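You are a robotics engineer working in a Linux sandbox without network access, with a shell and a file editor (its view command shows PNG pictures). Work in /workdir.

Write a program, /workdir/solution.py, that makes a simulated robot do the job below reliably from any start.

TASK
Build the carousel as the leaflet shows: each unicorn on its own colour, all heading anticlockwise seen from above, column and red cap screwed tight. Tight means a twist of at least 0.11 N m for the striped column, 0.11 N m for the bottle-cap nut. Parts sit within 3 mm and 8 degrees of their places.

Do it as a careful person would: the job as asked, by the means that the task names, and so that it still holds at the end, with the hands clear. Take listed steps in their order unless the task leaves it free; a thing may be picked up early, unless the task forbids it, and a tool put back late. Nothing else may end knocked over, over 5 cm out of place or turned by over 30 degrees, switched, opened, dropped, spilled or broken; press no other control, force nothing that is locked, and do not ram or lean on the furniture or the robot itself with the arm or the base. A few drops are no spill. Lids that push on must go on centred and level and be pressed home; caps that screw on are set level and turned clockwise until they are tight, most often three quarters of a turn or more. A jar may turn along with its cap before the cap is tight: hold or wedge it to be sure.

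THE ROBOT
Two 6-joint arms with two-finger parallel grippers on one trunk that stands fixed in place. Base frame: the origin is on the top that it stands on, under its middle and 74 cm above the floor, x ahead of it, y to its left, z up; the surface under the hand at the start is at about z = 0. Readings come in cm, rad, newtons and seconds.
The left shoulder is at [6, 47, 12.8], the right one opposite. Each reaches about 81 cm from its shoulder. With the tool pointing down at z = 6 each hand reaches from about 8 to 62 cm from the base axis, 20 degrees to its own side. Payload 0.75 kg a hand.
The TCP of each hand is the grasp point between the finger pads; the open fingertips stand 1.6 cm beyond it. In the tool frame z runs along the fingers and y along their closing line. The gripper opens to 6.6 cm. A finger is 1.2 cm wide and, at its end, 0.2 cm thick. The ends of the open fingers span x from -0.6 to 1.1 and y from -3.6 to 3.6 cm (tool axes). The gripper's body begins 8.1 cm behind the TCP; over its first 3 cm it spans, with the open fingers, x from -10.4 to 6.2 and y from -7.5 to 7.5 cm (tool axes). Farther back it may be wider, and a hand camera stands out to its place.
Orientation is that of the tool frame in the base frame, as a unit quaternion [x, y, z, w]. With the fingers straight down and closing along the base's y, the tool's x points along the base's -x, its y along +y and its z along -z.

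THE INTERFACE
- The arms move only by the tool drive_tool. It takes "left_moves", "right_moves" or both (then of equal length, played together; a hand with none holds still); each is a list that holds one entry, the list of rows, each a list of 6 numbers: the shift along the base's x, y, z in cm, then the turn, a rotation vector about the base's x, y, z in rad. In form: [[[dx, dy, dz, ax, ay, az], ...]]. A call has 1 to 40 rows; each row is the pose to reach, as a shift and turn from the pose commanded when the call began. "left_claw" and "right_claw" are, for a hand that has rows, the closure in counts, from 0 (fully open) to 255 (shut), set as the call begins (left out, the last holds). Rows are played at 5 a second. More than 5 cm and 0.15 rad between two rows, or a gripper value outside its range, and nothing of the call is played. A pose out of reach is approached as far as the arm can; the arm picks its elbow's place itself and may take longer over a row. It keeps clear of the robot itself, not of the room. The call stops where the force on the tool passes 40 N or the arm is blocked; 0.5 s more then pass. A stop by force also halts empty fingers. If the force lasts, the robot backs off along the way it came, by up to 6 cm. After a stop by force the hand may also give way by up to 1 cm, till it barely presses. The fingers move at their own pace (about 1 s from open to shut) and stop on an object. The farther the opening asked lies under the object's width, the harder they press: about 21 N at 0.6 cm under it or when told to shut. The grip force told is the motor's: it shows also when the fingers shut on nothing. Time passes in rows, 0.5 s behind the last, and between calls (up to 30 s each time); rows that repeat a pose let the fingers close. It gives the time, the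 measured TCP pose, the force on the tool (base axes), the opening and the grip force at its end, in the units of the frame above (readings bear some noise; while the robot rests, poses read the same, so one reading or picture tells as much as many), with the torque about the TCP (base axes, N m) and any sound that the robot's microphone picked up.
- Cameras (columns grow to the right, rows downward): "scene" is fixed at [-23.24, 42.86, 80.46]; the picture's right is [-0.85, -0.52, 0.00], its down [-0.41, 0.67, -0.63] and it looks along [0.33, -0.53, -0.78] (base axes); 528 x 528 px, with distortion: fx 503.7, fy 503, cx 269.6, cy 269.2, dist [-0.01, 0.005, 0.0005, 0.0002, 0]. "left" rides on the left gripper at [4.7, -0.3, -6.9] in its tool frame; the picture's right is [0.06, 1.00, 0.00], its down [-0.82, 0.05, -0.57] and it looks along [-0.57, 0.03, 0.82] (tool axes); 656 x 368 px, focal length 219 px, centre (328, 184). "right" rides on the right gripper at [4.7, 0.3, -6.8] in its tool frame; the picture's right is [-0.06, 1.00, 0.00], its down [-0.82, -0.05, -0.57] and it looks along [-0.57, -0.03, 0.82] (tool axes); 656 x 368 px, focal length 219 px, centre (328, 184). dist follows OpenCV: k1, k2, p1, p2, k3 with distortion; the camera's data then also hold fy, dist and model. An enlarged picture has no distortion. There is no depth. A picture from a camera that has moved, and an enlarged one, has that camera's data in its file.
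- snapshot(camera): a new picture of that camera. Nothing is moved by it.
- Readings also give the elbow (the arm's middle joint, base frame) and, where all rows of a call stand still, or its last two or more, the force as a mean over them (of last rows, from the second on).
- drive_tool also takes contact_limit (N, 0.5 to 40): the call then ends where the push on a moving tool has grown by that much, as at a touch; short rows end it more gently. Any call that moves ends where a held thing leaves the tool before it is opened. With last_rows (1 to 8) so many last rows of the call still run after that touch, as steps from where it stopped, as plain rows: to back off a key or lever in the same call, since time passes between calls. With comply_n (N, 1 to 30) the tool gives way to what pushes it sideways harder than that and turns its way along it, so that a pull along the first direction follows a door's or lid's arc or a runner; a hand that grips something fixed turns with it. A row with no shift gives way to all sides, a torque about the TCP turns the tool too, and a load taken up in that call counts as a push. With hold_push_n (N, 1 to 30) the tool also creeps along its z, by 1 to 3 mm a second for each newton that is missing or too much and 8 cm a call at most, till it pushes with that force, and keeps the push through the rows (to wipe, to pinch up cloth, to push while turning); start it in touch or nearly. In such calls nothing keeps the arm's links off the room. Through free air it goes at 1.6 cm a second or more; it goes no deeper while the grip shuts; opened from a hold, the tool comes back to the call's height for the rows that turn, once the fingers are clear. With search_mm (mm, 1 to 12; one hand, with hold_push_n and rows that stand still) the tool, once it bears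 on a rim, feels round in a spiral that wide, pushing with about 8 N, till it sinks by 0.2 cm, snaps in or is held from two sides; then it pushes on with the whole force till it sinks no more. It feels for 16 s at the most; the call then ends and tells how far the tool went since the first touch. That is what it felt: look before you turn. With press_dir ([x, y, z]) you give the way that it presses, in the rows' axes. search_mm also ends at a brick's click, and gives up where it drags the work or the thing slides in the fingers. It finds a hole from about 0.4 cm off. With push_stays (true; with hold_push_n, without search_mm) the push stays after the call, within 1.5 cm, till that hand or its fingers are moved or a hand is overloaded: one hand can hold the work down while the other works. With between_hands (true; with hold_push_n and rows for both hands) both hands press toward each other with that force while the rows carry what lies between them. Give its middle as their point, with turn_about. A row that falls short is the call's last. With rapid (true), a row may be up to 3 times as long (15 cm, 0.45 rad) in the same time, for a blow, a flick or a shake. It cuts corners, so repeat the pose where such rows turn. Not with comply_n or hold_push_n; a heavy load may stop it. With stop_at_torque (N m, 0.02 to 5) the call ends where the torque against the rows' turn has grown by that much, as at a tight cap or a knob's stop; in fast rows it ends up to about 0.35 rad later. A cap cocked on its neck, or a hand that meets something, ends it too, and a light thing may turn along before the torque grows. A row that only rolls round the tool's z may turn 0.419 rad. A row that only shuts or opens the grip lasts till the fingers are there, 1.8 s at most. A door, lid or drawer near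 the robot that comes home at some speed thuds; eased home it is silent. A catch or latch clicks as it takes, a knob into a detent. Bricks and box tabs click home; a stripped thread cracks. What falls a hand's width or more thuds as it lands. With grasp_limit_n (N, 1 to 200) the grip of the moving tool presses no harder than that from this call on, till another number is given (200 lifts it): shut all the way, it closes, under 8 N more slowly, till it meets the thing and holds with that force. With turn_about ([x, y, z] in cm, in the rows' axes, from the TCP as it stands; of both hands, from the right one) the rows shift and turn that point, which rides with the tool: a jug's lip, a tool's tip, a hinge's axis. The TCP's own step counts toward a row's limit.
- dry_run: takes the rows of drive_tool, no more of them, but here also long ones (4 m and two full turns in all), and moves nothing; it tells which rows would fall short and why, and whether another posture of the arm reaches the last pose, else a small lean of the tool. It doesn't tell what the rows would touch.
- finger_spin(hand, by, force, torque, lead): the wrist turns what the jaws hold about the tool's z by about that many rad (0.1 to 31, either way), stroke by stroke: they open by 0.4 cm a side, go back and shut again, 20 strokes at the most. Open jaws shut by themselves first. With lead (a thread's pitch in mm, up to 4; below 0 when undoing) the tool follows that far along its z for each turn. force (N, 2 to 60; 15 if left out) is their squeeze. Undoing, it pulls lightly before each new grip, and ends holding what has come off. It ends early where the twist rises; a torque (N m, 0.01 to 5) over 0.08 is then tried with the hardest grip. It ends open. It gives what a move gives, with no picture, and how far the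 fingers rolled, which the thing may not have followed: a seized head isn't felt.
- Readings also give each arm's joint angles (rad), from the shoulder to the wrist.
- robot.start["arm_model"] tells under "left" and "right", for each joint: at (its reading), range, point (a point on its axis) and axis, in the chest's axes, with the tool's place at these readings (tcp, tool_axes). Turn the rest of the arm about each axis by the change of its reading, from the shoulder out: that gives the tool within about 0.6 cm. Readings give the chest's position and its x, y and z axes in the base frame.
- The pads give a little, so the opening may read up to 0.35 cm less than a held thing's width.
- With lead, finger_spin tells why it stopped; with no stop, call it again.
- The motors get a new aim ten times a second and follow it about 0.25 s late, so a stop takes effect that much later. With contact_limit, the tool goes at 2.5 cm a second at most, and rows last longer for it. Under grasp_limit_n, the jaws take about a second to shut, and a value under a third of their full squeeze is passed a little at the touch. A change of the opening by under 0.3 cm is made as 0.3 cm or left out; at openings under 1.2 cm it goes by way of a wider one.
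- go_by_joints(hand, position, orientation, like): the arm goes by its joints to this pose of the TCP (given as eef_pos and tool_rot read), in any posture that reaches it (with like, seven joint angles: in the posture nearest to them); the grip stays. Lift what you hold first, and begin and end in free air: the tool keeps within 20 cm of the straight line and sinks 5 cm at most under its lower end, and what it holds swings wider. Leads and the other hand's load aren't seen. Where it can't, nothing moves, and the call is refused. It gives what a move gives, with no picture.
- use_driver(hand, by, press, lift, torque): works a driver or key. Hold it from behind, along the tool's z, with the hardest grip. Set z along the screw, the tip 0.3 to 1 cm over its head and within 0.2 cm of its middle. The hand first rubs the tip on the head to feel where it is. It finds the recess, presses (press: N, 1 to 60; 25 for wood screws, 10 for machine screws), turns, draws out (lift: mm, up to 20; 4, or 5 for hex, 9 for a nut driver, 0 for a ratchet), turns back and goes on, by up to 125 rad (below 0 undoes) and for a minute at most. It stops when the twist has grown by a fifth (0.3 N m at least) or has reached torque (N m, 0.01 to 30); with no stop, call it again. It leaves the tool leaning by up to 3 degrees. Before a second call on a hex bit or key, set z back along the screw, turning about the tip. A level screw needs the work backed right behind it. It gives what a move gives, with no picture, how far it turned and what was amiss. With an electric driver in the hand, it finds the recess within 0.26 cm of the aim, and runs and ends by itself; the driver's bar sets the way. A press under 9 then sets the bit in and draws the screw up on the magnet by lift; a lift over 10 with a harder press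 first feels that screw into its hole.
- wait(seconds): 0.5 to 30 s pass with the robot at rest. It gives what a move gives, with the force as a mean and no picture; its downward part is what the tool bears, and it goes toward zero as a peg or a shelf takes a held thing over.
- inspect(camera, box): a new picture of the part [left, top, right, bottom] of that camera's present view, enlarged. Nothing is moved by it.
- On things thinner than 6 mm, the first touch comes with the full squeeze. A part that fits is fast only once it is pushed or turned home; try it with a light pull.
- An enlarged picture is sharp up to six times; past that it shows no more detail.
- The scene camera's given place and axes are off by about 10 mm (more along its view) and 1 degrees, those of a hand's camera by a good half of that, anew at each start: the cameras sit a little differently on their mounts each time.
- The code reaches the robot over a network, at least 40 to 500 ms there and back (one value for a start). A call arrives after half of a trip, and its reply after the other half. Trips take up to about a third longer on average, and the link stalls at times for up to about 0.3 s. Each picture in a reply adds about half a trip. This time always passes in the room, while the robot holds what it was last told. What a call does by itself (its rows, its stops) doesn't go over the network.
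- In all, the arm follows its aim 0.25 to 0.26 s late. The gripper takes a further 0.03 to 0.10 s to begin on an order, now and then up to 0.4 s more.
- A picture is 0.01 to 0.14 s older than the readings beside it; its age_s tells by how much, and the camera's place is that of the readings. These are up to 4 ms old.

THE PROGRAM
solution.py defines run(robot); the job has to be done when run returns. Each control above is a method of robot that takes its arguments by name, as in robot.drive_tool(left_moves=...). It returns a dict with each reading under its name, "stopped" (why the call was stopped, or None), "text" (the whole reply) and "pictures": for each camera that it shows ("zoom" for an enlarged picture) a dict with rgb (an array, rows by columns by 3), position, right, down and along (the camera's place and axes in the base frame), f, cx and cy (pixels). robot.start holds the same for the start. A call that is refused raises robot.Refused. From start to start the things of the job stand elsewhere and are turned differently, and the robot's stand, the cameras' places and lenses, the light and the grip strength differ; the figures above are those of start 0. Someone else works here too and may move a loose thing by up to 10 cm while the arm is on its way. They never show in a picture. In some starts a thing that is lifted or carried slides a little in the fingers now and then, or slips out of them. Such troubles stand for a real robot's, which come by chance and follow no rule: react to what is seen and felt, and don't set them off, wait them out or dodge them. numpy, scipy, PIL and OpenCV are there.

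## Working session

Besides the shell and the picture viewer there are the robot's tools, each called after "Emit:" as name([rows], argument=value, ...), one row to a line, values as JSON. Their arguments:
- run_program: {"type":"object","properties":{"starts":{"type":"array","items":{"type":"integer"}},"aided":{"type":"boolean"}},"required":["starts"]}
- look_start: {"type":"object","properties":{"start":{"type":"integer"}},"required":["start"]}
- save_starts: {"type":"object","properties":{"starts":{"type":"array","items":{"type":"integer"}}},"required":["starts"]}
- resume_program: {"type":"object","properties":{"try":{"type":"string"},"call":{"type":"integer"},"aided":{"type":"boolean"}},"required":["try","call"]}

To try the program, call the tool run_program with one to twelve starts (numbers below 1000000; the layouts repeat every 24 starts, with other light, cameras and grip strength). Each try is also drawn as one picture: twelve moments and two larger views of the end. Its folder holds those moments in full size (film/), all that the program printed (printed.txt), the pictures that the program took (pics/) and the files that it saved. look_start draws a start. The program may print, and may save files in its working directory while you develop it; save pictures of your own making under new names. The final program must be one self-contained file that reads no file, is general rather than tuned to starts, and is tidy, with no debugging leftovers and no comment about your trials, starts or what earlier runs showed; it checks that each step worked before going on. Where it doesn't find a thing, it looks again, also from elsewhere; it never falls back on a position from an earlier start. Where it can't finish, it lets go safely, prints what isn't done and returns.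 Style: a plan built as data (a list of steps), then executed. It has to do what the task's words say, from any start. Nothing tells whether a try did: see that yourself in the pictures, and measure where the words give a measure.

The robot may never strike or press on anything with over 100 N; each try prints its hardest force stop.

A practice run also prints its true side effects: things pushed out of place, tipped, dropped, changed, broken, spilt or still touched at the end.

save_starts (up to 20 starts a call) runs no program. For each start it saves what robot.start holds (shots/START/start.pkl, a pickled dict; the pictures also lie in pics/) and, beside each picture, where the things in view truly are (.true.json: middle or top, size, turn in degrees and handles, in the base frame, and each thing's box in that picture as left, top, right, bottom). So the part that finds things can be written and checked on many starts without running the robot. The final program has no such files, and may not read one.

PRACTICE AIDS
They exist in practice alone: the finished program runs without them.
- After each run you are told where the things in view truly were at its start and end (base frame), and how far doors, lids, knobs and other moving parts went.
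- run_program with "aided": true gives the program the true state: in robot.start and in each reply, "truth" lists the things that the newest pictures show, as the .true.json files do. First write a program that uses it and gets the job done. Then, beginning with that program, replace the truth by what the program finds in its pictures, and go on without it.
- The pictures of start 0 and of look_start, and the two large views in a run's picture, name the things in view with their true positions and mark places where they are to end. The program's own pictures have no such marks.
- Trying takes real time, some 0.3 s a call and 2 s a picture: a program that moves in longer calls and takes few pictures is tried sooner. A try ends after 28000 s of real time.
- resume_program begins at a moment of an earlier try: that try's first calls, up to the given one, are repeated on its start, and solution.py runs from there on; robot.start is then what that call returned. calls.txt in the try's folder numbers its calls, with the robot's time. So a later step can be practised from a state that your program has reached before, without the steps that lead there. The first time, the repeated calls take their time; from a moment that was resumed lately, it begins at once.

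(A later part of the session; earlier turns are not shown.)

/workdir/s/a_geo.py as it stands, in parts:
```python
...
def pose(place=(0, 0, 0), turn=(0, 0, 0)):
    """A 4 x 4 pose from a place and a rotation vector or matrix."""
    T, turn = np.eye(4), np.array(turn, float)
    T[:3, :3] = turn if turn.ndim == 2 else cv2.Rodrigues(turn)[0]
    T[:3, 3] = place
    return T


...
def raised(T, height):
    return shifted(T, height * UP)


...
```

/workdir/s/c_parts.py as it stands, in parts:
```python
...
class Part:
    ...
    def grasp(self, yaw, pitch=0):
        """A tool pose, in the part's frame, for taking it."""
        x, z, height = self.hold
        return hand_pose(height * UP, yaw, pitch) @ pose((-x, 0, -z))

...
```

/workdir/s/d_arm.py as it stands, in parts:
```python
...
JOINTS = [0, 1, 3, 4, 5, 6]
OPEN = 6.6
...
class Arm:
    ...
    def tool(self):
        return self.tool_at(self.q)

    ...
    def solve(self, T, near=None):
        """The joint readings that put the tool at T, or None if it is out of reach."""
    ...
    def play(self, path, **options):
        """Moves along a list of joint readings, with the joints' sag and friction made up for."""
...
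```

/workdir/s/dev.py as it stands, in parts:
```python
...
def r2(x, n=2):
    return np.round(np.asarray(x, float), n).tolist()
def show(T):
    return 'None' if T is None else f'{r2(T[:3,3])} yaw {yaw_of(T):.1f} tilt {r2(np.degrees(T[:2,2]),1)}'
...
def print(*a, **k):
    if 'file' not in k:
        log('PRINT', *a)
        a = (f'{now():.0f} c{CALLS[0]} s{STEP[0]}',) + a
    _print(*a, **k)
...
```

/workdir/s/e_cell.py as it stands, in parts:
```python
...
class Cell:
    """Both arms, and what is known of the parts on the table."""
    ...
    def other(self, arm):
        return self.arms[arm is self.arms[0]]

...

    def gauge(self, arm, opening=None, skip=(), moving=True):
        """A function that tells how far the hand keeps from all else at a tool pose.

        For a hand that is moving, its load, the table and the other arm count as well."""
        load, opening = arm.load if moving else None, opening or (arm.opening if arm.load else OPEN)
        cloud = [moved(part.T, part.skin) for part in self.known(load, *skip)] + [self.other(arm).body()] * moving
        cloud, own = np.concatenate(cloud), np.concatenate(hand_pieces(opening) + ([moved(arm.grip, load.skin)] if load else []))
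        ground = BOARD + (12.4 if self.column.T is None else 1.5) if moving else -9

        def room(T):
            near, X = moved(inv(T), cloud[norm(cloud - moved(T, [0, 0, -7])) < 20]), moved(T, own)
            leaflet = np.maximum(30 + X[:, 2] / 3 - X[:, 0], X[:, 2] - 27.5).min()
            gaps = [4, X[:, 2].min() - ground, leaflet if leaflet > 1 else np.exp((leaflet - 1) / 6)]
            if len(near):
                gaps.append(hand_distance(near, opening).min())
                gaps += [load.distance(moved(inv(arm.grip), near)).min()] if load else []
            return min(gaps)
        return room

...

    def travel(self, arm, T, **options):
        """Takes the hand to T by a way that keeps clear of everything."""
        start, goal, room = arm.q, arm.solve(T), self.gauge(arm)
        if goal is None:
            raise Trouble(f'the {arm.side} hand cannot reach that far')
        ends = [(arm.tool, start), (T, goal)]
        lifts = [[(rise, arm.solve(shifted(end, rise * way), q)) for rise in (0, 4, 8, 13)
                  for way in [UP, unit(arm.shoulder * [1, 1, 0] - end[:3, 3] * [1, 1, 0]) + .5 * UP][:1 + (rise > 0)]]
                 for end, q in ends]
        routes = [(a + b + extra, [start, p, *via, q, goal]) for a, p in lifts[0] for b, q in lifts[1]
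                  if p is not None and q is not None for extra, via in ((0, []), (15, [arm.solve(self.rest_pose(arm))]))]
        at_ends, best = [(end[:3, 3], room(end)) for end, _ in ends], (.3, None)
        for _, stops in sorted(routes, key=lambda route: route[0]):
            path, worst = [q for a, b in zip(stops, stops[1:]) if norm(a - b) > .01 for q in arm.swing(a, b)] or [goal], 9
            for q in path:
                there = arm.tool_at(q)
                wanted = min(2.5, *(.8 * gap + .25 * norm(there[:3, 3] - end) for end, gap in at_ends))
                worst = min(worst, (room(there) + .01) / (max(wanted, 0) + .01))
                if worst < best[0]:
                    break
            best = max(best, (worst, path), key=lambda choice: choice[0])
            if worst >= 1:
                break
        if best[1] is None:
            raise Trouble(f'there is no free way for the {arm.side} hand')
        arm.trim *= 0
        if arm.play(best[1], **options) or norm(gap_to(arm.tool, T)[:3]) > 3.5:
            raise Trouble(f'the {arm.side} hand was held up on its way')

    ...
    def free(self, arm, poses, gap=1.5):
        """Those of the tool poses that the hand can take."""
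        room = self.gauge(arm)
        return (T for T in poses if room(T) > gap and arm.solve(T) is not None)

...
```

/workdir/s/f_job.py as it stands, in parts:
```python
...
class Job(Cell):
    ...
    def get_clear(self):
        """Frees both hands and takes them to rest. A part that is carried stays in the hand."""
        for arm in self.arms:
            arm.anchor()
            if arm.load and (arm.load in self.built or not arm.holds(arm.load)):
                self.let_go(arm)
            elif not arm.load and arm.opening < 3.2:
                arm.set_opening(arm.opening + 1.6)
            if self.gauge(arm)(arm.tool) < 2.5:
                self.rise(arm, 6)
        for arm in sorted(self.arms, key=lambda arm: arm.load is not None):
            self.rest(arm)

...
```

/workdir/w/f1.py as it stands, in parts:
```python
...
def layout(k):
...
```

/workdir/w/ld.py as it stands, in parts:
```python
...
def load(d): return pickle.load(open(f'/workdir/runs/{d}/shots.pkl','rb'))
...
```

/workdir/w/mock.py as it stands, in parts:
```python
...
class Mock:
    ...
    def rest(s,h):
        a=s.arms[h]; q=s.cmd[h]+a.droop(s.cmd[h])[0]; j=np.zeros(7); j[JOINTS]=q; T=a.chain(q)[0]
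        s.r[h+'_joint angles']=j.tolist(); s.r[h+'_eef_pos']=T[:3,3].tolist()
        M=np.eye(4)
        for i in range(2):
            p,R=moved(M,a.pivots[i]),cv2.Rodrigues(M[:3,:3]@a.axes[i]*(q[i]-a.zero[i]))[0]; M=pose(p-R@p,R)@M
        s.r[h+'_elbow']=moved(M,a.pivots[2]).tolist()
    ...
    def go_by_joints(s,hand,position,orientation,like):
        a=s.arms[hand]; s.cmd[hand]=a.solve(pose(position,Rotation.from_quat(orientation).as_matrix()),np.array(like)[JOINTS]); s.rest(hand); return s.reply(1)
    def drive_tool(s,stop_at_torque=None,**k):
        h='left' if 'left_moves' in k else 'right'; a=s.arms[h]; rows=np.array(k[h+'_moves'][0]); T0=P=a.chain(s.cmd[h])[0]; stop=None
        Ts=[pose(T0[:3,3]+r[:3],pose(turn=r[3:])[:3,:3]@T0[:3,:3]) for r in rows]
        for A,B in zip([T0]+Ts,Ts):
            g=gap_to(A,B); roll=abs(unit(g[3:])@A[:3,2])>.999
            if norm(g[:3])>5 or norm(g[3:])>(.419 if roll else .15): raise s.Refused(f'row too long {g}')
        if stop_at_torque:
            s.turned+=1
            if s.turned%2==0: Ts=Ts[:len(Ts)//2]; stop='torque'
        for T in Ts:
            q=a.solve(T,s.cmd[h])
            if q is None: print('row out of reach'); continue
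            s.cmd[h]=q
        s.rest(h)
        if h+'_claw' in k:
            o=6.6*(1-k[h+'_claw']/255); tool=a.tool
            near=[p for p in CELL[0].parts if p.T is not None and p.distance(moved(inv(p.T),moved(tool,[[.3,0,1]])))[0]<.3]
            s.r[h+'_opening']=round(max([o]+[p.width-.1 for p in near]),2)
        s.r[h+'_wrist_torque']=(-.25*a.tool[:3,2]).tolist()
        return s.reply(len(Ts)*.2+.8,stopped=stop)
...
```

```bash
cd /workdir/w; for k in 0 1 2 6 9 11 18 23; do echo "--- $k"; grep -m1 -B6 'travel FAILED' mock/$k/log.txt | cut -c1-170; done
```

```text
--- 0
343 c158 register True 1x[#45 sh 0.90 sup 100 d [0.0, 0.0, 0.0] [0.0, 0.0, -0.0]]
343 c158 measure 1x[#44,45 sh 0.90 sup 100 d [0.0, 0.0, 0.0] [0.0, 0.0, 0.0]] off [-0.0, -0.0, 2.23] [-0.0, -0.0, 0.0]
344 c159 settle n1 [-0.0, 0.0, 0.01] [-0.0, -0.0, 0.0]
344 c159 line_up 
349 c160 insert [-0.0, -0.0, 0.11] [-0.0, -0.0, 0.0] F [1.4, -0.4, 0.2] M [0.1, 0.06, 0.22] open 0.25
356 c162 turn_deck deck [17.22, -2.99, 4.43] yaw -0.0 tilt [0.0, 0.0] F [1.4, -0.4, 0.2] M [0.11, 0.04, 0.22] open 0.25
359 c164 travel FAILED there is no free way for the left hand 
--- 1
307 c143 choose 3.2 left green unicorn
314 c146 refit green unicorn 1x[#42 sh 0.90 sup 100 d [0.0, 0.0, 0.0] [0.0, 0.0, -0.0]]
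318 c148 settle n1 [-0.0, -0.0, 0.0] [-0.0, -0.0, 0.0]
318 c149 refit green unicorn 1x[#43 sh 0.90 sup 100 d [0.0, 0.0, 0.0] [0.0, 0.0, -0.0]]
320 c150 settle n1 [-0.0, -0.0, 0.0] [-0.0, -0.0, 0.0]
322 c151 take left green unicorn grip [-1.51, 0.0, 4.45] [0.45, 0.0, -0.89] F [0.0, -0.1, 0.4] M [-0.0, -0.11, 0.22] open 0.25
325 c152 travel FAILED there is no free way for the left hand 
--- 2
413 c189 register True 1x[#54 sh 0.90 sup 100 d [0.0, 0.0, 0.0] [0.0, 0.0, -0.0]]
413 c189 measure 1x[#53,54 sh 0.90 sup 100 d [0.0, 0.0, 0.0] [0.0, -0.0, 0.0]] off [-0.0, 0.0, 2.23] [-0.0, -0.0, 0.0]
415 c190 settle n1 [-0.0, 0.0, 0.01] [-0.0, 0.0, 0.0]
415 c190 line_up 
420 c191 insert [-0.0, 0.0, 0.11] [-0.0, -0.0, 0.0] F [-1.1, 0.3, 0.2] M [-0.03, -0.11, 0.22] open 0.25
424 c192 turn_deck deck [19.2, 0.33, 4.43] yaw 165.0 tilt [0.0, 0.0] F [-1.1, 0.3, 0.2] M [-0.03, -0.11, 0.22] open 0.25
427 c194 travel FAILED there is no free way for the left hand 
--- 6
333 c158 register True 1x[#45 sh 0.90 sup 100 d [0.0, 0.0, 0.0] [0.0, 0.0, 0.0]]
333 c158 measure 1x[#44,45 sh 0.90 sup 100 d [0.0, 0.0, 0.0] [0.0, 0.0, 0.0]] off [-0.0, 0.0, 2.23] [-0.0, -0.0, 0.0]
335 c159 settle n1 [-0.0, 0.0, 0.01] [-0.0, -0.0, 0.0]
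335 c159 line_up 
340 c160 insert [-0.0, 0.0, 0.11] [-0.0, -0.0, 0.0] F [-0.7, -0.1, -1.0] M [0.07, 0.09, 0.22] open 0.25
347 c162 turn_deck deck [18.91, -2.18, 4.43] yaw 150.0 tilt [0.0, 0.0] F [-0.7, -0.1, -1.0] M [0.1, 0.05, 0.22] open 0.25
350 c164 travel FAILED there is no free way for the left hand 
--- 9
401 c183 register True 1x[#52 sh 0.90 sup 100 d [0.0, 0.0, 0.0] [0.0, 0.0, -0.0]]
401 c183 measure 1x[#51,52 sh 0.90 sup 100 d [0.0, 0.0, 0.0] [0.0, 0.0, 0.0]] off [-0.0, 0.0, 2.23] [-0.0, -0.0, 0.0]
403 c184 settle n1 [-0.0, 0.01, 0.01] [-0.0, 0.0, 0.0]
403 c184 line_up 
408 c185 insert [-0.0, 0.0, 0.11] [-0.0, -0.0, 0.0] F [-0.5, 0.1, 0.5] M [-0.06, -0.1, 0.22] open 0.25
412 c186 turn_deck deck [19.51, -2.99, 4.43] yaw 150.0 tilt [0.0, 0.0] F [-0.5, 0.1, 0.5] M [-0.06, -0.1, 0.22] open 0.25
416 c188 travel FAILED there is no free way for the left hand 
--- 11
332 c157 register True 1x[#45 sh 0.90 sup 100 d [0.0, 0.0, 0.0] [0.0, 0.0, -0.0]]
332 c157 measure 1x[#44,45 sh 0.90 sup 100 d [0.0, 0.0, 0.0] [0.0, 0.0, 0.0]] off [-0.0, 0.0, 2.23] [-0.0, -0.0, 0.0]
334 c158 settle n1 [-0.0, 0.0, 0.01] [-0.0, -0.0, 0.0]
334 c158 line_up 
339 c159 insert [-0.0, 0.0, 0.11] [-0.0, -0.0, 0.0] F [-0.1, 0.5, -0.9] M [0.09, 0.07, 0.22] open 0.25
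346 c161 turn_deck deck [18.52, -2.59, 4.43] yaw 150.0 tilt [0.0, 0.0] F [-0.1, 0.5, -0.9] M [0.1, 0.05, 0.22] open 0.25
349 c163 travel FAILED there is no free way for the left hand 
--- 18
396 c184 register True 1x[#51 sh 0.90 sup 100 d [0.0, 0.0, 0.0] [0.0, 0.0, -0.0]]
396 c184 measure 1x[#50,51 sh 0.90 sup 100 d [0.0, 0.0, 0.0] [0.0, -0.0, 0.0]] off [-0.0, 0.0, 2.23] [-0.0, -0.0, 0.0]
398 c185 settle n1 [-0.0, 0.0, 0.0] [-0.0, 0.0, 0.0]
398 c185 line_up 
403 c186 insert [-0.0, 0.0, 0.11] [-0.0, -0.0, 0.0] F [-0.1, -0.2, 0.1] M [-0.01, -0.11, 0.22] open 0.25
408 c187 turn_deck deck [17.81, -0.07, 4.43] yaw 30.0 tilt [0.0, 0.0] F [-0.1, -0.2, 0.1] M [-0.01, -0.11, 0.22] open 0.25
411 c189 travel FAILED there is no free way for the left hand 
--- 23
390 c182 register True 1x[#51 sh 0.90 sup 100 d [0.0, 0.0, 0.0] [0.0, 0.0, 0.0]]
390 c182 measure 1x[#50,51 sh 0.90 sup 100 d [0.0, 0.0, 0.0] [0.0, -0.0, 0.0]] off [-0.0, -0.0, 2.23] [0.0, 0.0, 0.0]
392 c183 settle n1 [-0.0, -0.0, 0.01] [0.0, 0.0, 0.0]
392 c183 line_up 
397 c184 insert [0.0, -0.0, 0.11] [0.0, -0.0, 0.0] F [0.8, -0.3, 0.5] M [-0.11, 0.04, 0.22] open 0.25
401 c185 turn_deck deck [16.42, 0.26, 4.43] yaw -75.0 tilt [0.0, 0.0] F [0.8, -0.3, 0.5] M [-0.11, 0.04, 0.22] open 0.25
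405 c187 travel FAILED there is no free way for the right hand 
```

```bash
cd /workdir/s; python3 - <<'EOF'
import re
s=open('e_cell.py').read()
s=s.replace("""    def gauge(self, arm, opening=None, skip=(), moving=True):""","""    def gauge(self, arm, opening, skip=(), moving=True):""")
s=s.replace("""        load, opening = arm.load if moving else None, opening or (arm.opening if arm.load else OPEN)
""","""        load = arm.load if moving else None
""")
s=s.replace("""    def travel(self, arm, T, **options):
        \"\"\"Takes the hand to T by a way that keeps clear of everything.\"\"\"
        start, goal, room = arm.q, arm.solve(T), self.gauge(arm)""","""    def travel(self, arm, T, opening=None):
        \"\"\"Takes the hand to T by a way that keeps clear of everything.\"\"\"
        start, goal, room = arm.q, arm.solve(T), self.gauge(arm, opening or arm.opening)""")
s=s.replace("arm.play(best[1], **options)","arm.play(best[1], opening=opening)")
s=s.replace("""        room = self.gauge(arm)
        return (T for""","""        room = self.gauge(arm, OPEN)
        return (T for""")
open('e_cell.py','w').write(s)
s=open('f_job.py').read()
s=s.replace("self.gauge(arm)(arm.tool)","self.gauge(arm, arm.opening)(arm.tool)")
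open('f_job.py','w').write(s)
EOF
cd ../w; python3 - <<'EOF'
s=open('mock.py').read()
s=s.replace("s.cmd[hand]=a.solve(pose(position,Rotation.from_quat(orientation).as_matrix()),np.array(like)[JOINTS]); s.rest(hand)","q=a.solve(pose(position,Rotation.from_quat(orientation).as_matrix()),np.array(like)[JOINTS]); s.cmd[hand]=s.cmd[hand] if q is None else q; s.rest(hand)")
s=s.replace("if q is None: print('row out of reach'); continue","if q is None: print('row out of reach',r2(s.cmd[h]),[f.name for f in traceback.extract_stack()[-9:-4]]); continue")
open('mock.py','w').write(s)
EOF
cat > mock_more.py <<'EOF'
_travel=Cell.travel
def _travel2(self,arm,T,opening=None):
    try: return _travel(self,arm,T,opening)
    except Trouble as t:
        room=self.gauge(arm,opening or arm.opening)
        print('TRAVEL',sys._getframe(2).f_code.co_name,sys._getframe(3).f_code.co_name,arm.load and arm.load.name,r2(arm.tool[:3,3],1),r2(arm.tool[:3,2]),r2(arm.q),'room %.2f'%room(arm.tool),'->',r2(T[:3,3],1),r2(T[:3,2]),r2(arm.solve(T)) if arm.solve(T) is not None else None,'room %.2f'%room(T), 'other',r2(self.other(arm).tool[:3,3],0))
        if os.environ.get('STOP'): os._exit(0)
        raise
Cell.travel=_travel2
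EOF
export OMP_NUM_THREADS=1 OPENBLAS_NUM_THREADS=1 PYTHONUNBUFFERED=1 STOP=1; seq 0 23 | xargs -P 2 -I{} sh -c 'python3 mock.py {} 2>&1 | sed "s/^/{}: /" | grep -v wall | cut -c1-300| head -3'
```

```text
1: 324 c152 s6 TRAVEL bring put_on green unicorn [13.2, 27.6, 10.3] [0.02, 0.45, -0.89] [1.33, -0.09, 2.19, -0.12, 1.5, -0.24] room 3.55 -> [12.7, -0.4, 12.2] [-0.29, 0.35, -0.89] [1.35, 0.81, 0.73, 0.22, 2.02, 0.51] room 1.50 other [19.0, -28.0, 24.0]
0: 742 c334 s15 The carousel is built.
2: 757 c340 s15 The carousel is built.
3: 6 c4 s0 row out of reach [0.98, 0.76, 0.42, -0.0, 1.98, 0.98] ['rest', 'outer', '_travel2', 'travel', 'play']
3: 785 c349 s15 The carousel is built.
4: 561 c242 s10 Trouble: no hand can get at the blue unicorn.
4: 575 c250 s10 Trouble: no hand can get at the blue unicorn.
4: 586 c257 s10 Trouble: no hand can get at the blue unicorn.
5: 757 c338 s15 The carousel is built.
6: 744 c333 s15 The carousel is built.
7: 748 c337 s15 The carousel is built.
8: 753 c337 s15 The carousel is built.
9: 445 c201 s8 TRAVEL bring put_on green unicorn [15.5, 22.7, 10.3] [0.01, 0.45, -0.89] [1.3, 0.08, 1.99, -0.13, 1.53, -0.26] room 3.55 -> [22.4, -7.8, 12.2] [-0.41, -0.18, -0.89] [1.12, 0.88, 0.6, 0.47, 1.66, 1.58] room 0.70 other [19.0, -28.0, 24.0]
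10: 752 c337 s15 The carousel is built.
11: 491 c219 s9 TRAVEL bring put_on yellow unicorn [1.9, 23.3, 10.3] [-0.0, 0.45, -0.89] [1.7, 0.03, 2.05, 0.06, 1.53, 0.11] room 3.55 -> [13.0, -1.5, 12.2] [0.14, 0.43, -0.89] [1.5, 0.92, 0.52, -0.2, 2.13, -0.46] room 1.52 other [19.0, -28.0, 24.0]
13: 446 c202 s8 TRAVEL bring put_on yellow unicorn [2.7, 24.0, 10.3] [0.02, 0.45, -0.89] [1.68, 0.0, 2.08, 0.04, 1.53, 0.07] room 3.55 -> [19.2, -6.0, 12.2] [-0.44, -0.09, -0.89] [1.16, 0.8, 0.75, 0.46, 1.68, 1.4] room 1.46 other [19.0, -28.0, 24.0]
12: 752 c342 s15 The carousel is built.
14: 745 c338 s15 The carousel is built.
15: 349 c162 s6 row out of reach [1.41, 0.73, 0.75, 0.14, 2.1, 0.3] ['rest', 'outer', '_travel2', 'travel', 'play']
15: 759 c337 s15 The carousel is built.
17: 130 c54 s2 Trouble: no hand can get at the spacer.
17: 138 c60 s2 Trouble: no hand can get at the spacer.
17: 149 c67 s2 Trouble: no hand can get at the spacer.
16: 15 c9 s0 row out of reach [1.36, 0.67, 0.59, -0.0, 2.01, -0.01] ['calibrate', 'outer', '_travel2', 'travel', 'play']
16: 15 c9 s0 row out of reach [1.36, 0.67, 0.59, -0.0, 2.01, -0.01] ['calibrate', 'outer', '_travel2', 'travel', 'play']
16: 730 c333 s15 The carousel is built.
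18: 748 c337 s15 The carousel is built.
19: 743 c333 s15 The carousel is built.
20: 739 c335 s15 The carousel is built.
21: 737 c333 s15 The carousel is built.
22: 383 c179 s7 row out of reach [1.46, 0.75, 0.6, -0.28, 2.12, -0.68] ['bring', 'outer', '_travel2', 'travel', 'play']
22: 739 c336 s15 The carousel is built.
23: 754 c336 s15 The carousel is built.
```

```bash
cd /workdir/w; cat > f2.py <<'EOF'
exec(open('/workdir/w/f1.py').read().split("if __name__")[0])
c=layout(17); print(r2(c.arms[0].limits), r2(c.arms[1].limits))
for p in c.parts: print(p.name, show(p.T))
p=c.spacer
for arm in c.arms:
    room=c.gauge(arm,p.width+1.6,[p],False)
    for pitch in (0,15,30,40):
        print(arm.side,pitch,' '.join('%4.1f%s'%(min(room(p.T@p.grasp(y,pitch)),room(raised(p.T@p.grasp(y,pitch),3))),' ' if arm.solve(p.T@p.grasp(y,pitch)) is not None else '*') for y in range(0,360,15)))
EOF
python3 f2.py; grep -E 'choose|turn_deck' mock/4/log.txt | cut -c1-120
```

```text
[[-3.05, 3.05], [-1.82, 1.22], [0.03, 3.11], [-1.9, 1.9], [0.3, 2.2], [-3.05, 3.05]] [[-3.05, 3.05], [-1.82, 1.22], [0.03, 3.11], [-1.9, 1.9], [0.3, 2.2], [-3.05, 3.05]]
base [19.4, -2.9, 0.0] yaw -129.0 tilt [0.0, 0.0]
deck [6.3, -29.3, 0.6] yaw 128.0 tilt [0.0, 0.0]
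canopy [25.0, -33.8, 0.5] yaw -89.0 tilt [0.0, 0.0]
column [22.2, 14.8, 0.6] yaw 91.0 tilt [0.0, 0.0]
pink unicorn [8.1, 23.7, 0.65] yaw -89.0 tilt [0.0, 0.0]
yellow unicorn [2.1, 23.6, 0.65] yaw -89.0 tilt [0.0, 0.0]
green unicorn [14.1, 23.7, 0.65] yaw -89.0 tilt [0.0, 0.0]
blue unicorn [8.2, 14.7, 0.65] yaw -89.0 tilt [0.0, 0.0]
purple unicorn [14.2, 14.7, 0.65] yaw -89.0 tilt [0.0, 0.0]
cap [18.2, 31.1, 0.0] yaw 3.0 tilt [0.0, 0.0]
spacer [17.7, 17.5, 0.6] yaw 52.0 tilt [0.0, 0.0]
left 0  0.0   0.0   0.0   0.0   0.0*  0.0   0.0   0.0   0.0   0.0   0.0   0.0   0.0   0.0   0.0   0.0   0.0   0.0   0.0   0.0   0.0   0.0   0.0   0.0 
left 15  0.0   0.0   0.0   0.0   0.0*  0.0   0.0   0.0   0.0   0.0   0.0   0.0   0.0   0.0   0.0   0.0   0.0   0.0   0.0   0.0   0.0   0.0   0.0   0.0 
left 30  0.0   0.0   0.0   0.0   0.0*  0.0   0.0   0.0   0.0   0.0   0.0   0.0   0.0   0.0   0.0   0.0*  0.0*  0.0*  0.0   0.0   0.0   0.0   0.0   0.0 
left 40  0.0   0.0   0.0   0.0   0.0*  0.0   0.0   0.0   0.0   0.0   0.0   0.0   0.0   0.0   0.0   0.0*  0.0*  0.0*  0.0   0.0   0.0   0.0   0.0   0.0 
right 0  0.0*  0.0*  0.0*  0.0*  0.0*  0.0*  0.0*  0.0*  0.0*  0.0*  0.0*  0.0*  0.0*  0.0*  0.0*  0.0*  0.0*  0.0*  0.0*  0.0*  0.0*  0.0*  0.0*  0.0*
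right 15  0.0*  0.0*  0.0*  0.0*  0.0*  0.0*  0.0*  0.0*  0.0*  0.0*  0.0*  0.0*  0.0*  0.0*  0.0*  0.0*  0.0*  0.0*  0.0*  0.0*  0.0*  0.0*  0.0*  0.0*
right 30  0.0   0.0   0.0   0.0   0.0   0.0   0.0*  0.0*  0.0*  0.0*  0.0*  0.0*  0.0*  0.0*  0.0*  0.0*  0.0*  0.0*  0.0*  0.0*  0.0*  0.0*  0.0*  0.0 
right 40  0.0   0.0   0.0   0.0   0.0   0.0   0.0*  0.0*  0.0*  0.0*  0.0*  0.0*  0.0*  0.0*  0.0*  0.0*  0.0*  0.0*  0.0*  0.0*  0.0*  0.0*  0.0   0.0 
143 c58 choose 3.8 left spacer
188 c81 choose 3.7 right deck
230 c103 choose 4.4 left column
316 c148 choose 2.4 left yellow unicorn
365 c167 turn_deck deck [20.01, -1.79, 4.43] yaw -135.0 tilt [0.0, 0.0] F [-1.0, -0.4, -1.1] M [0.1, 0.05, 0.22] open 0.
381 c173 choose 2.9 left purple unicorn
427 c191 turn_deck deck [20.01, -1.79, 4.43] yaw -150.0 tilt [0.0, 0.0] F [-1.0, -0.4, -1.1] M [-0.08, -0.08, 0.22] open
439 c196 choose 2.3 left green unicorn
489 c215 turn_deck deck [20.01, -1.79, 4.43] yaw 150.0 tilt [0.0, 0.0] F [-1.0, -0.4, -1.1] M [0.1, 0.05, 0.22] open 0.2
503 c220 choose 3.0 left pink unicorn
548 c237 turn_deck deck [20.01, -1.79, 4.43] yaw 150.0 tilt [0.0, 0.0] F [-1.0, -0.4, -1.1] M [-0.06, -0.1, 0.22] open 0
561 c242 choose -9.0 None None
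575 c250 choose -9.0 None None
586 c257 choose -9.0 None None
597 c264 choose -9.0 None None
608 c271 choose -9.0 None None
```

```bash
cd /workdir; ls shots/17 shots/17/pics
```

```text
shots/17:
pics
start.pkl

shots/17/pics:
000_left.json
000_left.png
000_left.true.json
000_right.json
000_right.png
000_right.true.json
000_scene.json
000_scene.png
000_scene.true.json
```

```bash
cd /workdir; python3 - <<'EOF'
import cv2,json
im=cv2.imread('shots/17/pics/000_scene.png'); l=cv2.imread('shots/17/pics/000_left.png')
import numpy as np
a=cv2.resize(im,None,fx=1.5,fy=1.5,interpolation=cv2.INTER_CUBIC)
b=np.zeros((a.shape[0],656,3),np.uint8); b[:368]=l
cv2.imwrite('w/a.png',np.hstack([a,b]))
for x in json.load(open('shots/17/pics/000_scene.true.json')): print({k:v for k,v in x.items() if k not in('box',)})
EOF
```

```text
Traceback (most recent call last):
  File "<stdin>", line 7, in <module>
AttributeError: 'str' object has no attribute 'items'
```

View /workdir/w/a.png

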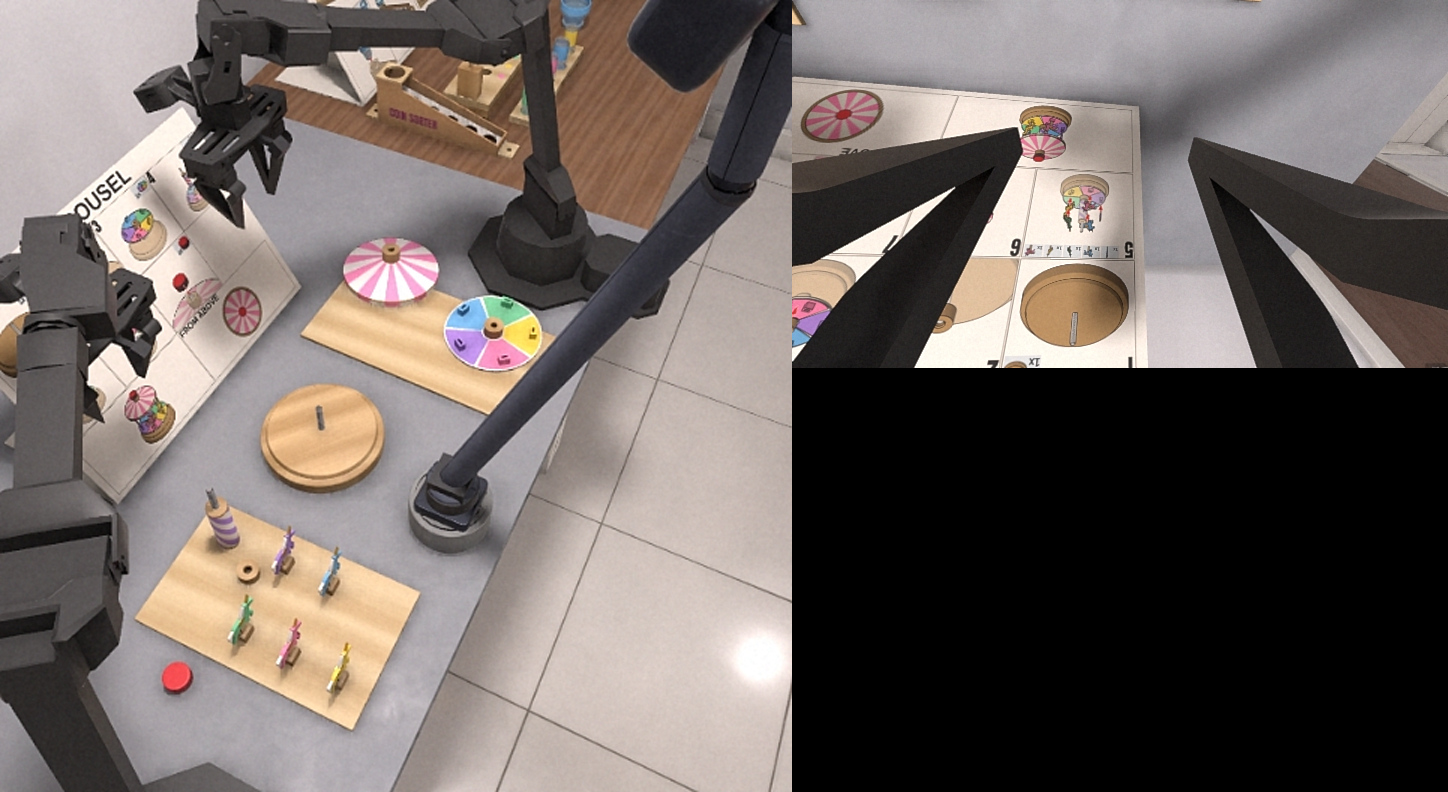

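```bash
cd /workdir; python3 - <<'EOF'
import json
D=json.load(open('shots/17/pics/000_scene.true.json'))
for x in D['things']: print({k:v for k,v in x.items() if k not in('box',)})
EOF
```

```text
{'name': 'carousel base', 'centre': [19.4, -2.9, 3.8], 'size': [16.0, 16.0, 7.6], 'yaw': -129.0, 'tilt': 0, 'foot_top_z': [0.0, 7.6]}
{'name': 'wooden spacer', 'centre': [17.7, 17.5, 1.3], 'size': [2.6, 2.6, 1.4], 'yaw': 52.0, 'tilt': 0, 'foot_top_z': [0.6, 2.0]}
{'name': 'carousel deck', 'centre': [6.3, -29.3, 1.6], 'size': [13.8, 13.9, 2.0], 'yaw': -142.0, 'tilt': 0, 'foot_top_z': [0.6, 2.6]}
{'name': 'pink carousel unicorn', 'centre': [8.1, 23.7, 4.2], 'size': [4.8, 0.4, 7.1], 'yaw': -89.0, 'tilt': 2, 'foot_top_z': [0.6, 7.7]}
{'name': 'yellow carousel unicorn', 'centre': [2.1, 23.6, 4.2], 'size': [4.8, 0.4, 7.1], 'yaw': -89.0, 'tilt': 2, 'foot_top_z': [0.6, 7.7]}
{'name': 'green carousel unicorn', 'centre': [14.1, 23.7, 4.2], 'size': [4.8, 0.4, 7.1], 'yaw': -89.0, 'tilt': 2, 'foot_top_z': [0.6, 7.7]}
{'name': 'blue carousel unicorn', 'centre': [8.2, 14.7, 4.2], 'size': [4.8, 0.4, 7.1], 'yaw': -89.0, 'tilt': 2, 'foot_top_z': [0.6, 7.7]}
{'name': 'purple carousel unicorn', 'centre': [14.2, 14.7, 4.2], 'size': [4.8, 0.4, 7.1], 'yaw': -89.0, 'tilt': 2, 'foot_top_z': [0.6, 7.7]}
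{'name': 'striped canopy', 'centre': [25.0, -33.8, 2.9], 'size': [14.4, 14.4, 4.8], 'yaw': -89.0, 'tilt': 4, 'foot_top_z': [-0.1, 5.8]}
{'name': 'striped column', 'centre': [22.2, 14.8, 6.8], 'size': [2.5, 2.5, 12.4], 'yaw': 91.0, 'tilt': 0, 'foot_top_z': [0.6, 13.0]}
{'name': 'bottle-cap nut', 'centre': [18.2, 31.1, 0.7], 'size': [3.0, 3.0, 1.4], 'yaw': 3.0, 'tilt': 0, 'foot_top_z': [0.0, 1.5]}
{'name': 'carousel leaflet', 'centre': [46.3, -4.6, 13.3], 'size': [42.0, 19.3, 26.5], 'yaw': -92.0, 'tilt': 0, 'foot_top_z': [0.0, 26.5]}
{'name': 'rider board', 'centre': [12.7, 19.2, 1.1], 'size': [17.0, 28.0, 2.1], 'yaw': -89.0, 'tilt': 0, 'foot_top_z': [0.0, 2.1]}
{'name': 'canopy board', 'centre': [14.4, -24.9, 0.3], 'size': [17.0, 33.0, 0.6], 'yaw': -92.0, 'tilt': 0, 'foot_top_z': [0.0, 0.6]}
```

```bash
cd /workdir/w; python3 f1.py 4 1 2>&1 | cut -c1-140
```

```text
4 base [20.1, -2.1] dist 51.1 heading -74
  pick pink    [7.0, 24.0] -94  1.0  2.1  2.9  3.6  2.9  1.4    -  0.0  0.0    -    -    -
  pick yellow  [1.0, 25.0] -94  2.9  2.9  2.9  3.6  2.6  1.3    -  0.0  0.0    -    -    -
  pick green   [13.0, 24.0] -94  1.0  2.1  2.9  3.6  3.7  3.4  1.0  1.4  2.0  2.9  2.0  0.9
  pick blue    [7.0, 15.0] -94  0.0  0.0  0.1  2.1  1.5    -    -  2.1  3.0    -    -    -
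  pick purple  [13.0, 15.0] -94  1.8  2.8  2.8  2.1  1.5    -    -  2.2  3.0  2.8  2.8  2.8
  slot at   0  0.4/0.46  0.6/0.47  0.5/0.47  0.0/0.47  0.7/0.47  0.0/0.46  0.0/0.46  0.3/0.47  0.5/0.47  0.0/0.47  0.9/0.47  0.9/0.46
  slot at  30  0.5/1.14  0.7/1.06  0.5/0.97         -         -         -         -         -         -  0.0/0.95  0.9/1.04  0.8/1.12
  slot at  60  0.9/1.54  1.0/1.42  0.5/1.30         -         -         -         -         -         -  0.0/1.27  0.9/1.39  0.9/1.52
  slot at  90  1.4/1.79  1.0/1.66  0.5/1.53         -         -         -         -         -         -  0.0/1.49  0.9/1.62  1.3/1.76
  slot at 120  1.4/1.86  1.0/1.74  0.5/1.63  0.0/0.81  0.7/0.56         -         -  0.3/0.46  0.5/0.75  0.0/1.60  0.9/1.71  1.3/1.83
  slot at 150  1.4/1.72  1.0/1.66  0.5/1.59  0.0/1.16  0.7/1.08  0.0/0.98  0.0/0.96  0.3/1.06  0.5/1.14  0.0/1.57  0.9/1.64  1.3/1.71
  slot at 180  0.0/1.42  0.0/1.42  0.5/1.42  0.0/1.42  0.7/1.42  0.0/1.42  0.0/1.42  0.3/1.42  0.5/1.42  0.0/1.42  0.9/1.42  0.0/1.42
  slot at 210  0.8/0.96  1.0/1.06  0.5/1.14  0.0/1.57  0.7/1.64  0.0/1.71  0.0/1.72  0.3/1.66  0.5/1.59  0.0/1.16  0.9/1.08  0.8/0.98
  slot at 240         -  1.0/0.46  0.5/0.75  0.0/1.60  0.7/1.71  0.0/1.83  0.0/1.86  0.3/1.74  0.5/1.63  0.0/0.81  0.9/0.56         -
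  slot at 270         -         -         -  0.0/1.49  0.7/1.62  0.0/1.76  0.0/1.79  0.3/1.66  0.5/1.53         -         -         -
  slot at 300         -         -         -  0.0/1.27  0.7/1.39  0.0/1.52  0.0/1.54  0.3/1.42  0.5/1.30         -         -         -
  slot at 330         -         -         -  0.0/0.95  0.7/1.04  0.0/1.12  0.0/1.14  0.1/1.06  0.5/0.97         -         -         -
1 base [16.7, 3.3] dist 45.0 heading -76
  pick pink    [7.0, 28.0] -92  1.0  2.1  2.9  0.2  0.0  0.0  0.0  0.0  0.0    -    -    -
  pick yellow  [1.0, 29.0] -92  2.9  2.9  2.9  0.0  0.0  0.0  0.0  0.0  0.0  2.9    -    -
  pick green   [13.0, 28.0] -92  1.0  2.1  2.9  2.3  1.6  0.3  0.0  0.0  0.0  2.9  2.0  0.9
  pick blue    [7.0, 19.0] -92  0.1  1.2  2.3  2.1  1.5    -    -  2.1  3.0    -    -    -
  pick purple  [13.0, 19.0] -92  0.6  0.6  0.7  2.1  1.5  0.7  1.2  2.2  3.0  2.9  2.9  1.6
  slot at   0  0.7/1.11  1.0/1.11  0.5/1.12  0.0/1.12  0.7/1.12  0.0/1.11  0.0/1.11  0.3/1.11  0.5/1.12  0.0/1.12  0.9/1.12  1.3/1.11
  slot at  30  0.9/1.49  1.0/1.43  0.5/1.37  0.0/0.94  0.7/0.85  0.0/0.74  0.0/0.71  0.3/0.82  0.5/0.92  0.0/1.35  0.9/1.41  1.3/1.48
  slot at  60  1.4/1.81  1.0/1.71  0.5/1.61  0.0/0.91  0.7/0.74         -         -  0.3/0.68  0.5/0.86  0.0/1.58  0.9/1.68  1.3/1.79
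  slot at  90  1.4/2.03  1.0/1.91  0.5/1.80         -         -         -         -  0.3/0.82  0.5/1.00  0.0/1.77  0.9/1.88  1.3/2.00
  slot at 120  1.4/2.09  1.0/1.99  0.5/1.89  0.0/1.27  0.7/1.15  0.0/1.01  0.0/0.97  0.3/1.11  0.5/1.23  0.0/1.86  0.9/1.96  1.3/2.07
  slot at 150  1.4/1.97  1.0/1.91  0.5/1.86  0.0/1.51  0.7/1.44  0.0/1.38  0.0/1.36  0.3/1.43  0.5/1.49  0.0/1.84  0.9/1.90  1.3/1.96
  slot at 180  0.0/1.71  0.0/1.71  0.1/1.71  0.0/1.71  0.7/1.71  0.0/1.71  0.0/1.71  0.3/1.71  0.5/1.71  0.0/1.71  0.7/1.71  0.0/1.71
  slot at 210  0.0/1.36  0.0/1.43  0.0/1.49  0.0/1.84  0.7/1.90  0.0/1.96  0.0/1.97  0.3/1.91  0.5/1.86  0.0/1.51  0.0/1.44  0.0/1.38
  slot at 240  0.0/0.97  0.0/1.11  0.0/1.23  0.0/1.86  0.7/1.96  0.0/2.07  0.0/2.09  0.3/1.99  0.5/1.89  0.0/1.27  0.0/1.15  0.0/1.01
  slot at 270         -  1.0/0.82  0.5/1.00  0.0/1.77  0.7/1.88  0.0/2.00  0.0/2.03  0.3/1.91  0.5/1.80         -         -         -
  slot at 300         -  1.0/0.68  0.5/0.87  0.0/1.58  0.0/1.68  0.0/1.79  0.0/1.81  0.0/1.71  0.0/1.61  0.0/0.91  0.9/0.74         -
  slot at 330  1.4/0.71  1.0/0.82  0.5/0.92  0.0/1.35  0.0/1.41  0.0/1.48  0.0/1.49  0.0/1.43  0.0/1.37  0.0/0.94  0.9/0.85  1.3/0.74
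```

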